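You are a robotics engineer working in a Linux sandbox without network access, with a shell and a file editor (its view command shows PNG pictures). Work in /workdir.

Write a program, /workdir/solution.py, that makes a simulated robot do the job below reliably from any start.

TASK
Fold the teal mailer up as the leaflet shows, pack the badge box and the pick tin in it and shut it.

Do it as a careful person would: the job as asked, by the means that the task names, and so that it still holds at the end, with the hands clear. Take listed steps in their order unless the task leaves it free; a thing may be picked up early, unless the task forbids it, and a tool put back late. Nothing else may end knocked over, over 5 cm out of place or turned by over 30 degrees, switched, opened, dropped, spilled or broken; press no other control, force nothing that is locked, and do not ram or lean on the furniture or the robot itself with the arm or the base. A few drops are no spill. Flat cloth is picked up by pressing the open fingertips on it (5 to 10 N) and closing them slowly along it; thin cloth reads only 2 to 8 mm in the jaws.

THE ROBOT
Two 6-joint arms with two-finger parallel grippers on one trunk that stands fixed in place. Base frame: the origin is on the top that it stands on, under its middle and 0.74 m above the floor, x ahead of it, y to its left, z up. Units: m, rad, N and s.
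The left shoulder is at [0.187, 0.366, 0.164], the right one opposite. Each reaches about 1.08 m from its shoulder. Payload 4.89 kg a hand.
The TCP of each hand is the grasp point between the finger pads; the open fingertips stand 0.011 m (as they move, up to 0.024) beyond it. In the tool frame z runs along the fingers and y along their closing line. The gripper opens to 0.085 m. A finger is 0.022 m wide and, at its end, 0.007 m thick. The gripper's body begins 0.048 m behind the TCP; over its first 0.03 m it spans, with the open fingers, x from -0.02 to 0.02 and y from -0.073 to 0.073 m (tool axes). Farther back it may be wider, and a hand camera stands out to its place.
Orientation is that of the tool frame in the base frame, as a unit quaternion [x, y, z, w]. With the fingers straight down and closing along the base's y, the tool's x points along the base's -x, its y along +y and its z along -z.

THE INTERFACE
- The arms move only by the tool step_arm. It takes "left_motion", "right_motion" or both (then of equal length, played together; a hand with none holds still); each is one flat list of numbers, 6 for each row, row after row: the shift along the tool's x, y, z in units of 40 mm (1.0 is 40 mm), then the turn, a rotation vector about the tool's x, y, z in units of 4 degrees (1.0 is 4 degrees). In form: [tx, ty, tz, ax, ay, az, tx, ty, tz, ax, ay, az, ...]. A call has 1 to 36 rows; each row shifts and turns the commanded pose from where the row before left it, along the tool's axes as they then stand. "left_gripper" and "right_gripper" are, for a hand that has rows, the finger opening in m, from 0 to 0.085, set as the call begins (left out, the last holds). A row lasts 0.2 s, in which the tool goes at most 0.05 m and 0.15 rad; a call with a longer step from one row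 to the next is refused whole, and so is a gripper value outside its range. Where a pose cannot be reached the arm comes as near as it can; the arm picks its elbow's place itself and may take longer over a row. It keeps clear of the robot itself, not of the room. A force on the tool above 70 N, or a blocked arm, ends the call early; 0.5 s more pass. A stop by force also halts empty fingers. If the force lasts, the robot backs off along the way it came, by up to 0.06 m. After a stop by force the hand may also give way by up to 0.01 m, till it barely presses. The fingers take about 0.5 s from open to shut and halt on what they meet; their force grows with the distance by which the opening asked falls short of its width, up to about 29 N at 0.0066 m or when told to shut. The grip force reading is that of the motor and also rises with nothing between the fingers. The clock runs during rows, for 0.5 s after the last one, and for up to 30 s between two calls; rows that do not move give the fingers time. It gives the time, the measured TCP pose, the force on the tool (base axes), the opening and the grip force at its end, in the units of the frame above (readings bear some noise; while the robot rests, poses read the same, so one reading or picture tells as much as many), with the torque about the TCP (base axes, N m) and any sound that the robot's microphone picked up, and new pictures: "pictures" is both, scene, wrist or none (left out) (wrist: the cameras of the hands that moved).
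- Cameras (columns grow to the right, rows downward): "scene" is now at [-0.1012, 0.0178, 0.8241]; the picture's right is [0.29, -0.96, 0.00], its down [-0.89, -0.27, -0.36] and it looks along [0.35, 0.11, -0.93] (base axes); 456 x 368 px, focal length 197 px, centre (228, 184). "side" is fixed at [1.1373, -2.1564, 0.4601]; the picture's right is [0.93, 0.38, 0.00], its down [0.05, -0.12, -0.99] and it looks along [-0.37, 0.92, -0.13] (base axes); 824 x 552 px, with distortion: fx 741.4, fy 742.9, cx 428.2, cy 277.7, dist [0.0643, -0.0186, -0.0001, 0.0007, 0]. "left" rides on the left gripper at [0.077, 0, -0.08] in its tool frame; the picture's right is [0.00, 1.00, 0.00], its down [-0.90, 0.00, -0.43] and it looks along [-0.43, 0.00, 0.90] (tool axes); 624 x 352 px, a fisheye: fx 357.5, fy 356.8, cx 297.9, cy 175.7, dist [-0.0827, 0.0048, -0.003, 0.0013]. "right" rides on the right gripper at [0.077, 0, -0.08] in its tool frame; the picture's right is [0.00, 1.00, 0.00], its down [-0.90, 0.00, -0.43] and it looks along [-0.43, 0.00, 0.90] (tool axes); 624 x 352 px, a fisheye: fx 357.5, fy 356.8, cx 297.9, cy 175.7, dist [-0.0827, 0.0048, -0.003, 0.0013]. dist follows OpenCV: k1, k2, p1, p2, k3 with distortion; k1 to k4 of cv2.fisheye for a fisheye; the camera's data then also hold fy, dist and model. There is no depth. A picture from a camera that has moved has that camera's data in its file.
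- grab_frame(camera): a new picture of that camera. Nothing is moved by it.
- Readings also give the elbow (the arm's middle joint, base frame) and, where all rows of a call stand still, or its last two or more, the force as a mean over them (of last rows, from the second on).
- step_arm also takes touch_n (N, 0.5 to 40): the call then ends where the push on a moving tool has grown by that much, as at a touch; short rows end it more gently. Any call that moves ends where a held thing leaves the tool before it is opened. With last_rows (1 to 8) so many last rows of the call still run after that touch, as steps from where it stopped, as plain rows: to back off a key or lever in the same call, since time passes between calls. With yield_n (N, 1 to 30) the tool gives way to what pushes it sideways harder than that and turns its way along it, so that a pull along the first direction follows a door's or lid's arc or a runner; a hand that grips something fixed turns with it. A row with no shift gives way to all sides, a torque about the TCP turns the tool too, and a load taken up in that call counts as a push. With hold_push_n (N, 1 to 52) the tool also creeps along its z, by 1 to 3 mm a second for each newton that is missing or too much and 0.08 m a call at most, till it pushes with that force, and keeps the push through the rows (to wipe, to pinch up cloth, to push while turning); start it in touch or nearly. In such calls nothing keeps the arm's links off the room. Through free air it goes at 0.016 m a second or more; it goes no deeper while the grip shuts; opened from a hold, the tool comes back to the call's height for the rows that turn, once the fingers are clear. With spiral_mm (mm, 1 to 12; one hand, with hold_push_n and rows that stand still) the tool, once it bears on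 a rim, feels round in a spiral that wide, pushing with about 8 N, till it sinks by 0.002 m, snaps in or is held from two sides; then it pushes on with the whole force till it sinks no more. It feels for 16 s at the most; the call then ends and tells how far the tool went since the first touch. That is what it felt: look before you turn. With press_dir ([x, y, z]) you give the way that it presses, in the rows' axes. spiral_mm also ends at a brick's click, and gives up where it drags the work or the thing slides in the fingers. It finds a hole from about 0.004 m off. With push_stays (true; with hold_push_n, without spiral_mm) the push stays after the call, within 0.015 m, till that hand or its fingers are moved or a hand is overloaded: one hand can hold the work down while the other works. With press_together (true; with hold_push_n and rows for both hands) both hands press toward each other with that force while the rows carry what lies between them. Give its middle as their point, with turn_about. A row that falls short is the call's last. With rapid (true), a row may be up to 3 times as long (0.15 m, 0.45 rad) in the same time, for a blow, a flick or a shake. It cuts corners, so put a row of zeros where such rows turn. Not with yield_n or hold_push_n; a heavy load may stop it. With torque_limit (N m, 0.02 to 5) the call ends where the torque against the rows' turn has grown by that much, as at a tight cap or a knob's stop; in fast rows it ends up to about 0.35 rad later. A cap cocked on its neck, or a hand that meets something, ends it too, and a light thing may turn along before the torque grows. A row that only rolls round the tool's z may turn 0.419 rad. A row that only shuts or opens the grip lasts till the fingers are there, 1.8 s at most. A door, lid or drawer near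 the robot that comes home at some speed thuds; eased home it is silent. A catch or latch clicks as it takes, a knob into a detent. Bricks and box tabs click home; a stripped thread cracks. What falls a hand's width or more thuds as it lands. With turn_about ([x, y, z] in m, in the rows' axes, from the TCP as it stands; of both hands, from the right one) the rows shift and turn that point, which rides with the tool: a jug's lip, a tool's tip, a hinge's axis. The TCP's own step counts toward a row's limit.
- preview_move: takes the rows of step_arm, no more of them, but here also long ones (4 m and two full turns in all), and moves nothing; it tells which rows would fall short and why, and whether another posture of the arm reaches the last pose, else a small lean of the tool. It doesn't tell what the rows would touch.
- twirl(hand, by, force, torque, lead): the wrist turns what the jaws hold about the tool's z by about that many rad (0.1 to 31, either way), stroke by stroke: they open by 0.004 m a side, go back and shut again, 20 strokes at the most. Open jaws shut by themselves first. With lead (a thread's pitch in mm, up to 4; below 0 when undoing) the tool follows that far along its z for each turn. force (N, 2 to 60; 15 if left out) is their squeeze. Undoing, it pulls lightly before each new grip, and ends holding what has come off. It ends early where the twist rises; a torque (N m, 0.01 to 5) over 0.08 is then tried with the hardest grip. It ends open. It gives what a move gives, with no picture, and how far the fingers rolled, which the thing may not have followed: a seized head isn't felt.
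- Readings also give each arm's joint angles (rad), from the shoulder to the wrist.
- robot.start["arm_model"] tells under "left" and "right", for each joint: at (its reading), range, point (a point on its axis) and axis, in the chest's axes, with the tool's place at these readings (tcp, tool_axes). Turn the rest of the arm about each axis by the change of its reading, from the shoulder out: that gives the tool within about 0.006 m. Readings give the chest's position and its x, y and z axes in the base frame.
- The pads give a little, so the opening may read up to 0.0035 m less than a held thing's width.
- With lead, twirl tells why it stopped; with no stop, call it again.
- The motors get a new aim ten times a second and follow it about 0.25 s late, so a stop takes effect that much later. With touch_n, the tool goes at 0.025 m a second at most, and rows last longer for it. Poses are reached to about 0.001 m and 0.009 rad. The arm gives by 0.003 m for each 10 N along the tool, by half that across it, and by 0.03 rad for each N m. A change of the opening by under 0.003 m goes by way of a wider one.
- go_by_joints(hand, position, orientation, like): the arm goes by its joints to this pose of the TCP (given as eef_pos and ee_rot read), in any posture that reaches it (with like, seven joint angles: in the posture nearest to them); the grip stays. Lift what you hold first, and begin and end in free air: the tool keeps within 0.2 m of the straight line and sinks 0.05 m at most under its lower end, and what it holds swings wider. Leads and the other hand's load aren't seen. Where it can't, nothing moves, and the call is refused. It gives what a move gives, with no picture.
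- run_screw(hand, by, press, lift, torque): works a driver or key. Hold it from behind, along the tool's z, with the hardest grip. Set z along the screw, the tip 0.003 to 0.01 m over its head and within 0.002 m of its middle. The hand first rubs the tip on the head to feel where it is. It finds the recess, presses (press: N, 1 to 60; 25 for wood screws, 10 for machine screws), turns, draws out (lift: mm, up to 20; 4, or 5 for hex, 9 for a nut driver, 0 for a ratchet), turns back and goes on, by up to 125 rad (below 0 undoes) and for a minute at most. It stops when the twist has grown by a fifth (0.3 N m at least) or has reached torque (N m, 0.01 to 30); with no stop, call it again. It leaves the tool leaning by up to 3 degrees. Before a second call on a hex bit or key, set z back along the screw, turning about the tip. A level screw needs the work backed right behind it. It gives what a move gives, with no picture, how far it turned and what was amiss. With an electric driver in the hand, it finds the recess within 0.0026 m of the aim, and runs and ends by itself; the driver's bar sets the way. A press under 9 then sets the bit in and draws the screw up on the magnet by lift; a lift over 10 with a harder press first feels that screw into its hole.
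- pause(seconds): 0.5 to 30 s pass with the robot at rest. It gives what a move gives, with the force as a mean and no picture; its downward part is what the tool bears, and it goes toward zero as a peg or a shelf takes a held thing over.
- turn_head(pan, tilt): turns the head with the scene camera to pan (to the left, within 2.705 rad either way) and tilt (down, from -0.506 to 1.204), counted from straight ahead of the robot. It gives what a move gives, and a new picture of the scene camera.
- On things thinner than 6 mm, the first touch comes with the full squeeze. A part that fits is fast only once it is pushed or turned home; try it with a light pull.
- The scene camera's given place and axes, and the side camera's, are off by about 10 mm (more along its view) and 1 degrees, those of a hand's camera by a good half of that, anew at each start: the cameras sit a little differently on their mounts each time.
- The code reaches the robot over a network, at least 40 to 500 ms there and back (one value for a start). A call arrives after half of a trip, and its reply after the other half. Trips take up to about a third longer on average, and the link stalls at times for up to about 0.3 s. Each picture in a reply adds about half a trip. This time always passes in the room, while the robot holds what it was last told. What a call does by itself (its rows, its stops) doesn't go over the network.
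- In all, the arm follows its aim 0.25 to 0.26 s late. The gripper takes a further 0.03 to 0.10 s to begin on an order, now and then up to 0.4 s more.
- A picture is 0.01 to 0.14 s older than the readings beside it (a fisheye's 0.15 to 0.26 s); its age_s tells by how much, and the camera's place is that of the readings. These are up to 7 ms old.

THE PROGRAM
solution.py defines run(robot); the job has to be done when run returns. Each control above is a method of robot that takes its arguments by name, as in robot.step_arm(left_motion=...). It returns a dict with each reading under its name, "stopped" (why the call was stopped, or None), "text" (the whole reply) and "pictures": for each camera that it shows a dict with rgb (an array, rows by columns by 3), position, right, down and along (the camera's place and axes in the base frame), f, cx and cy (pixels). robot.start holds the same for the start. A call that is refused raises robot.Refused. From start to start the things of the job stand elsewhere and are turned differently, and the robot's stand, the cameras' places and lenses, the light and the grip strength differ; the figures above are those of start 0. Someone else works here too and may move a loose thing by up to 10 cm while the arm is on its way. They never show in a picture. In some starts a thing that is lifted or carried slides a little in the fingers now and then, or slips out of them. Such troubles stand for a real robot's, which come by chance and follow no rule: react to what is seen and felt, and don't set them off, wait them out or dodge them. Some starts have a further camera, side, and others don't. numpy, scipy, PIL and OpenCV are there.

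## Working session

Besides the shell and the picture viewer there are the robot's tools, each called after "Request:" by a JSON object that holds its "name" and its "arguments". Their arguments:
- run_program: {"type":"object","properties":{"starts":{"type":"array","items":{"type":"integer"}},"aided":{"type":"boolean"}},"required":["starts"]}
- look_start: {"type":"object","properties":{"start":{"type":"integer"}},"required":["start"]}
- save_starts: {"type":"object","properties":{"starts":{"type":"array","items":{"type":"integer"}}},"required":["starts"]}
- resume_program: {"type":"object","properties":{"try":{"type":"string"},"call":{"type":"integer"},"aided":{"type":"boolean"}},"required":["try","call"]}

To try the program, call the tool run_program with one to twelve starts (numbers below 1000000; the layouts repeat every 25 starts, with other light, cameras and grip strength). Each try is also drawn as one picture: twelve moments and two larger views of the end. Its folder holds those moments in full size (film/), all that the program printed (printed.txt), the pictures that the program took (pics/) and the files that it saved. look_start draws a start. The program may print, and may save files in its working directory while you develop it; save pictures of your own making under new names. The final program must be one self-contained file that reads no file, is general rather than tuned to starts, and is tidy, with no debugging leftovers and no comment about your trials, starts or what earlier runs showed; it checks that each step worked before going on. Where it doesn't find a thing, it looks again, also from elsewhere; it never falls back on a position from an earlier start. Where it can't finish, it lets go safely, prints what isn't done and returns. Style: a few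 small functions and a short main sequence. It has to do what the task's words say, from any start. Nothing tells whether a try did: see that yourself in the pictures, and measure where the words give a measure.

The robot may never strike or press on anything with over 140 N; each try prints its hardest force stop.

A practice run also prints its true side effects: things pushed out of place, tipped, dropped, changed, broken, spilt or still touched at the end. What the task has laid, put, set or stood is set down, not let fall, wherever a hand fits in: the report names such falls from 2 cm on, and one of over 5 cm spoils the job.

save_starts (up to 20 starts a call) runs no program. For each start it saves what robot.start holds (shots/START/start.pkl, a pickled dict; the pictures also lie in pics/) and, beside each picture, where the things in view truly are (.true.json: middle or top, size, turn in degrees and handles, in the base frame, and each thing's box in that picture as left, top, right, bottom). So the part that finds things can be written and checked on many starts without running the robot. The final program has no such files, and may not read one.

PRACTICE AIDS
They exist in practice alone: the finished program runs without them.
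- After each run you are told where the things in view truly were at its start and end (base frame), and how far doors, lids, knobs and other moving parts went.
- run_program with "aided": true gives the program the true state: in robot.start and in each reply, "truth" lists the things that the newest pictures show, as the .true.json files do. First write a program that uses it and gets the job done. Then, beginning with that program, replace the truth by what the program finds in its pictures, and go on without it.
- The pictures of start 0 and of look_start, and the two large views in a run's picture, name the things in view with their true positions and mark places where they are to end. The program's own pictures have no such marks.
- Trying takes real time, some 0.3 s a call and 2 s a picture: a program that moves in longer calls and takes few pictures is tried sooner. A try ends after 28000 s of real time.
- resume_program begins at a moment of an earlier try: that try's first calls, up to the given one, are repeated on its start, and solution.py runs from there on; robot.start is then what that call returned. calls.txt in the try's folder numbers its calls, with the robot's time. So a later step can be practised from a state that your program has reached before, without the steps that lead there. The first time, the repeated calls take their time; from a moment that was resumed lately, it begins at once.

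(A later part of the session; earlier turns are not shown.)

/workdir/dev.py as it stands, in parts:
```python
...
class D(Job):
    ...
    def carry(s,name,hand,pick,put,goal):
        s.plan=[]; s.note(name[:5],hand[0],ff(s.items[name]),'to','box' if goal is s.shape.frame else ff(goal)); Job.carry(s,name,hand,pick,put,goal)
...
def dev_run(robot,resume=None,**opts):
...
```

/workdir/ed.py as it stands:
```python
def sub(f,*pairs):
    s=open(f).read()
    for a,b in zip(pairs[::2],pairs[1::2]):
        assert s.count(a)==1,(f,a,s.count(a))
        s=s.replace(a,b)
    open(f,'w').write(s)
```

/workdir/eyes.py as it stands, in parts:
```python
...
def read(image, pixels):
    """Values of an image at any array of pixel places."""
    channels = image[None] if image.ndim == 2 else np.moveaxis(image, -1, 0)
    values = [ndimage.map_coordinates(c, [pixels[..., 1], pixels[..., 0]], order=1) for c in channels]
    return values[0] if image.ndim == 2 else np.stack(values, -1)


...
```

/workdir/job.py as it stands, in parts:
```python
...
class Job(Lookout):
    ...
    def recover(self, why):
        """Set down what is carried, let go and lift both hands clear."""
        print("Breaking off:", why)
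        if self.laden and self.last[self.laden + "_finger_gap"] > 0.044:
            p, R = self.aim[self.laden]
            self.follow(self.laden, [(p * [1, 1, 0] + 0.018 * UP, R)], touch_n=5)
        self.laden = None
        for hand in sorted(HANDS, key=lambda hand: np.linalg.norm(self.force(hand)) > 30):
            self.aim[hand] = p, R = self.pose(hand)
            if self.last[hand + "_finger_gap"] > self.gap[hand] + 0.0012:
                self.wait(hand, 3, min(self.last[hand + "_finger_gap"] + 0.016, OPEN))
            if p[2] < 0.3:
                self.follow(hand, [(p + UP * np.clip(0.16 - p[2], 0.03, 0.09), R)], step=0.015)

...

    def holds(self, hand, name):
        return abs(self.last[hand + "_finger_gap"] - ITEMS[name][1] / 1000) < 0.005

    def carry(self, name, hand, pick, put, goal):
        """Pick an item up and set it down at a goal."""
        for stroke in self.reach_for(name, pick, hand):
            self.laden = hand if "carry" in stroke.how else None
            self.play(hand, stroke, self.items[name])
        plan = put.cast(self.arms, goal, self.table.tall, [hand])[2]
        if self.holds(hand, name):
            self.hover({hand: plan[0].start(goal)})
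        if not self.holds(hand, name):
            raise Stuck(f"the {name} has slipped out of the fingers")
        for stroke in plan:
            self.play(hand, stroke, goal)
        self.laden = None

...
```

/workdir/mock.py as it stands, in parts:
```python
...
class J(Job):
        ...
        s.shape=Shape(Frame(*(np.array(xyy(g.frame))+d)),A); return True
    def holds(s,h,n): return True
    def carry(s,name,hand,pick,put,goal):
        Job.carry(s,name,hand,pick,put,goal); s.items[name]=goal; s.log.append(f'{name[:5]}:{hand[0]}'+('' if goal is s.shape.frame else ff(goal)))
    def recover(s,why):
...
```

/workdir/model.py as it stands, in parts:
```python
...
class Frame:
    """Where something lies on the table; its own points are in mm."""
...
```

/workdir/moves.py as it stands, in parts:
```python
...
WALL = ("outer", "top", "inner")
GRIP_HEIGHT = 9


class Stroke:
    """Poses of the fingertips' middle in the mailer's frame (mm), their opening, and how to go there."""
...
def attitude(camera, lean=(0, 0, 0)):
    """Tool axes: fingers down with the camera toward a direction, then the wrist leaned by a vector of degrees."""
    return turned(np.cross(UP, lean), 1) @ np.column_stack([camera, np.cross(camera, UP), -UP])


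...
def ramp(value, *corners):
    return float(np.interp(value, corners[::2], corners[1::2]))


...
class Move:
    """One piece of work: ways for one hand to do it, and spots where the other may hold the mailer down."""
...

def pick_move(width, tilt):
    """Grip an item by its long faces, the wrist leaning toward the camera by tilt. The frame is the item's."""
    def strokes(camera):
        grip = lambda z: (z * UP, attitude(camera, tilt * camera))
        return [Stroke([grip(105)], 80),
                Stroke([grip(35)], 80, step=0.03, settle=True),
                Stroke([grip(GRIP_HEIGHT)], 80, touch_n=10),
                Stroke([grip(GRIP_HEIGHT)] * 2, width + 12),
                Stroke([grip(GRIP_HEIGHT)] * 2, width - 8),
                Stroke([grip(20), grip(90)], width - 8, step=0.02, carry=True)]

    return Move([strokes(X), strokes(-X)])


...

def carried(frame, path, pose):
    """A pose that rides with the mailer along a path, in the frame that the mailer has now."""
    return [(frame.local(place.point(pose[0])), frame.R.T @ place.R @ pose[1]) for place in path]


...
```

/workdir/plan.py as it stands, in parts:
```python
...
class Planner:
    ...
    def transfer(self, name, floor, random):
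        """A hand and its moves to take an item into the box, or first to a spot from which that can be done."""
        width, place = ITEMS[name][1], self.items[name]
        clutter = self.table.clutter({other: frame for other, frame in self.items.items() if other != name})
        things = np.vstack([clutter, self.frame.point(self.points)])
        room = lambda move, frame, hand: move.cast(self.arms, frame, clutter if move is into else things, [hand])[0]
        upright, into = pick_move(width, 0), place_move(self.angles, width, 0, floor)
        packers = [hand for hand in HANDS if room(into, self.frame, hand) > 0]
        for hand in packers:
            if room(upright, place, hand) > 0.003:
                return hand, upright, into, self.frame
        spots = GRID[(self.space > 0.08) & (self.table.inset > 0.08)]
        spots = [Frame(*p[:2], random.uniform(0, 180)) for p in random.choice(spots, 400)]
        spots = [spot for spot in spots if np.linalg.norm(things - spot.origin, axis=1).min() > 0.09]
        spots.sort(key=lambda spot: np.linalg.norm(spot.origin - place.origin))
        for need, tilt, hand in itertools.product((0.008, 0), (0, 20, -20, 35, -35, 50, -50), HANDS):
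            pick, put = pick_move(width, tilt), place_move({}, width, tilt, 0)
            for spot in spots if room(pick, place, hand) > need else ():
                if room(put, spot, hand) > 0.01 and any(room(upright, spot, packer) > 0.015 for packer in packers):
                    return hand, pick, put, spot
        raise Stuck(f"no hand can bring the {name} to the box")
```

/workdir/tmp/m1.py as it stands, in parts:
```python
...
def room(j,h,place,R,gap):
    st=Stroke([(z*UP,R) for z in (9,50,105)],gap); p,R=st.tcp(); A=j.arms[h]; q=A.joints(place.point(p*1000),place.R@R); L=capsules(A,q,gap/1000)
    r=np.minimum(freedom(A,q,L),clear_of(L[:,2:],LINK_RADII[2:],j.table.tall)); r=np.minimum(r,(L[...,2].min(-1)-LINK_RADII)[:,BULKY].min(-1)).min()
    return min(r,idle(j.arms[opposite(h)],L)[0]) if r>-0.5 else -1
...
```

Request:
{"name": "look_start", "arguments": {"start": 19}}

```text
time_s: 0.0
left_eef_pos: [0.4996, 0.2553, 0.2855]
left_ee_rot: [0.0, 1.0, 0.0, 0.0]
left_force: [0.2, 0.3, 0.4]
left_torque: [0.02, -0.02, -0.01]
left_finger_gap: 0.0853
left_gripper_force: 0.0
left_joint angles: [0.068, -0.089, 0.0, 1.813, 1.724, 1.571, 0.068]
left_elbow: [0.0202, 0.4144, 0.5894]
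right_eef_pos: [0.5505, -0.1089, 0.2705]
right_ee_rot: [0.0, 1.0, 0.0, 0.0]
right_force: [0.7, 0.0, -0.1]
right_torque: [-0.02, 0.02, -0.01]
right_finger_gap: 0.0854
right_gripper_force: 0.1
right_joint angles: [0.332, 0.187, 0.0, 1.56, 1.747, 1.571, 0.333]
right_elbow: [0.134, -0.3867, 0.5824]
chest position: [0.0002, 0.0001, 0.164]
chest axes: [[1.0, -0.0002, 0.0], [0.0002, 1.0, 0.0], [0.0, 0.0, 1.0]]
pictures: runs/079_start19/pics/000_scene.png, runs/079_start19/pics/000_right.png, runs/079_start19/pics/000_left.png, runs/079_start19/pics/000_side.png
```

```bash
cd /workdir; python -c "
import cv2,numpy as np
a=cv2.imread('runs/079_start19/pics/000_scene.png'); b=cv2.imread('runs/079_start19/pics/000_side.png')
a=cv2.resize(a,None,fx=1.5,fy=1.5); h=max(len(a),len(b)); P=lambda i:np.pad(i,((0,h-len(i)),(0,0),(0,0)))
cv2.imwrite('tmp/s.png',np.hstack([P(a),P(b)]))"; grep -i -A8 leaflet shots/19/pics/000_scene.true.json | head -30
```

```text
(no output)
```

View /workdir/tmp/s.png

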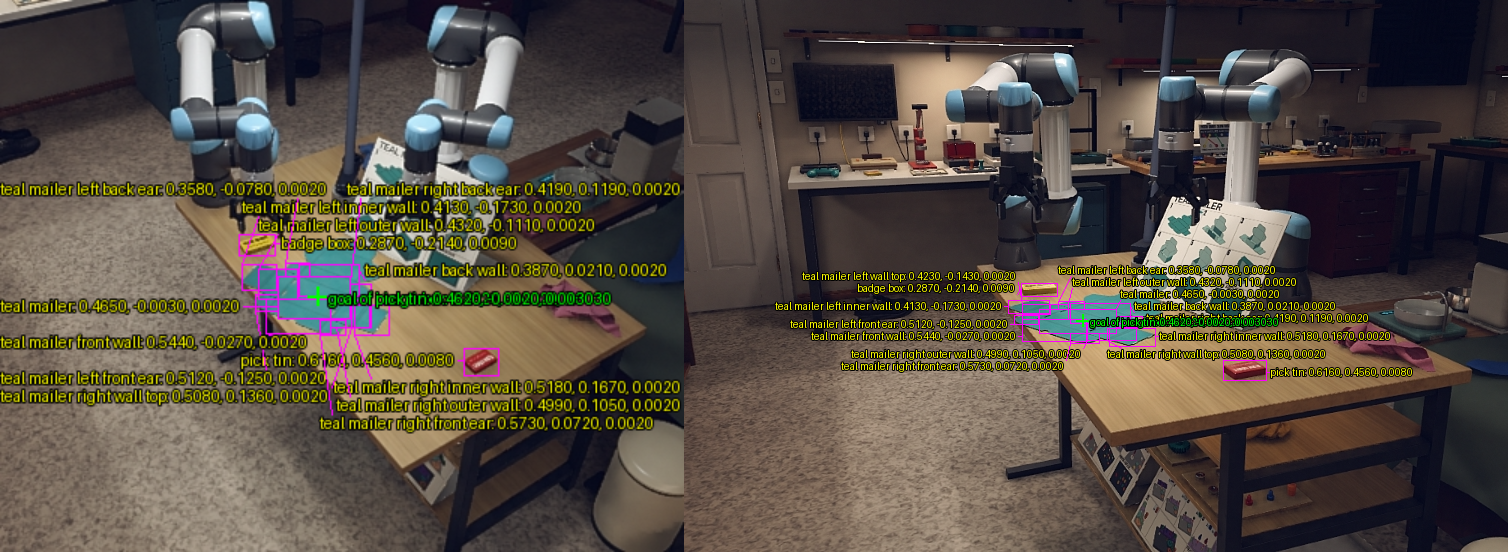

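```bash
cd /workdir; export OMP_NUM_THREADS=1 OPENBLAS_NUM_THREADS=1; pkill -f mock.py; tail -n +7 tmp/mock1.txt | cut -c1-400; python - <<'E'
from ed import sub
s=open('moves.py').read()
a=s.index('def pick_move'); b=s.index('def carried(')
s=s[:a]+'''def grip_height(tilt):
    return max(9, 3 + 11 * abs(np.sin(np.radians(tilt))))


def pick_move(width, tilt, along=X):
    """Grip an item by the two faces that run along a direction of its frame, the wrist leaning that way by tilt."""
    def strokes(camera):
        grip, low, wide = lambda z: (z * UP, attitude(camera, tilt * camera)), grip_height(tilt), min(width + 22, 85)
        return [Stroke([grip(105)], wide),
                Stroke([grip(35)], wide, step=0.03, settle=True),
                Stroke([grip(low)], wide, touch_n=10),
                Stroke([grip(low)] * 2, width + 8),
                Stroke([grip(low)] * 2, width - 8),
                Stroke([grip(20), grip(90)], width - 8, step=0.02, carry=True)]

    return Move([strokes(along), strokes(-along)])


def place_move(angles, width, tilt, floor):
    """Lower the item in the hand onto what lies at the height of floor: in the box, or at a frame's origin."""
    def strokes(camera):
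        pose = lambda z: (-ramp(z, 80, 7, 130, 25) * Y * (floor > 0) + z * UP, attitude(camera, tilt * camera))
        down = max(floor + grip_height(tilt), 19 * (floor > 0))
        return [Stroke([pose(130), pose(80)], width - 8, step=0.03, settle=True, carry=True),
                Stroke([pose(down + 15), pose(down - 1)], width - 8, touch_n=5, feel=None),
                Stroke([pose(down)] * 2, width + 5),
                Stroke([pose(down + 17), pose(130)], width + 5, step=0.02)]

    return Move([strokes(X), strokes(-X)], (), angles)


'''+s[b:]
open('moves.py','w').write(s.replace('GRIP_HEIGHT = 9\n',''))
sub('plan.py','width, place = ITEMS[name][1], self.items[name]','(length, width, _), place = ITEMS[name], self.items[name]',
'''        for need, tilt, hand in itertools.product((0.008, 0), (0, 20, -20, 35, -35, 50, -50), HANDS):
            pick, put = pick_move(width, tilt), place_move({}, width, tilt, 0)''',
'''        grips, tilts = [(width, X)] + [(length, Y)] * (length < 78), (0, 20, -20, 35, -35, 50, -50)
        for need, (span, along), tilt, hand in itertools.product((0.012, 0.005, 0), grips, tilts, HANDS):
            pick, put = pick_move(span, tilt, along), place_move({}, span, tilt, 0)''',
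'any(room(upright, spot, packer) > 0.015 for packer in packers):','any(room(upright, laid, packer) > 0.015 for packer in packers):',
'''                if room(put, spot, hand) > 0.01''','''                laid = Frame(*spot.origin[:2], spot.yaw + 90 * along[1])
                if room(put, spot, hand) > 0.01''')
sub('job.py','''    def holds(self, hand, name):
        return abs(self.last[hand + "_finger_gap"] - ITEMS[name][1] / 1000) < 0.005''','''    def holds(self, hand):
        return 0.002 < self.last[hand + "_finger_gap"] - self.gap[hand] < 0.013''',
'        if self.holds(hand, name):','        if self.holds(hand):','if not self.holds(hand, name):','if not self.holds(hand):',
'if self.laden and self.last[self.laden + "_finger_gap"] > 0.044:','if self.laden and self.holds(self.laden):')
sub('mock.py','def holds(s,h,n)','def holds(s,h)',"Job.carry(s,name,hand,pick,put,goal); s.items[name]=goal;","Job.carry(s,name,hand,pick,put,goal); s.items[name]=goal if abs(pick.plans[0][0].poses[0][1][1,0])<0.1 else Frame(*goal.origin[:2],goal.yaw+90);")
E
cat > solution.py <<'E'
exec(open('/workdir/dev.py').read())
def run(robot): dev_run(robot)
E
(python mock.py 1 9 19 3 5 6 7 8 10 11 12 13 14 15 16 17 18 20 21 22 23 24 > tmp/mock1.txt 2>&1 &); timeout 200 python mock.py 1 0
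```

```text
3 OK slides 5 robot 891 cpu 130 | (0.221 0.157 71) l25 tuck, l30 back, r28 front, l52 SLIDE(0.178 0.188 27), l31 @perform [STUCK the arms did not get to their places] eB+<84s>, l14 eF+, l56 SLIDE(0.195 0.126 82), r31 eF-, l42 SLIDE(0.164 0.118 120), r24 eB-, l37 SLIDE(0.181 0.044 115), r14 wall-, l47 SLIDE(0.191 0.019 74), l24 wall+, badge:l pack, [route 7s] pick :r(0.220 0.280 139) pack, pick :r 
0 OK slides 3 robot 855 cpu 35 | (0.263 0.006 72) l44 SLIDE(0.228 0.050 56), l30 tuck, l7 back, r41 front, l21 eB+, l19 eF+, r23 eF-, l82 SLIDE(0.227 0.051 120), r24 eB-, r16 wall-, l92 SLIDE(0.247 0.058 83), l22 wall+, badge:l(0.170 -0.180 174) pack, badge:l pack, pick :r(0.230 0.270 47) pack, pick :r pack, l32 wing+, r39 wing-, r51 bend, r31 shut,
```

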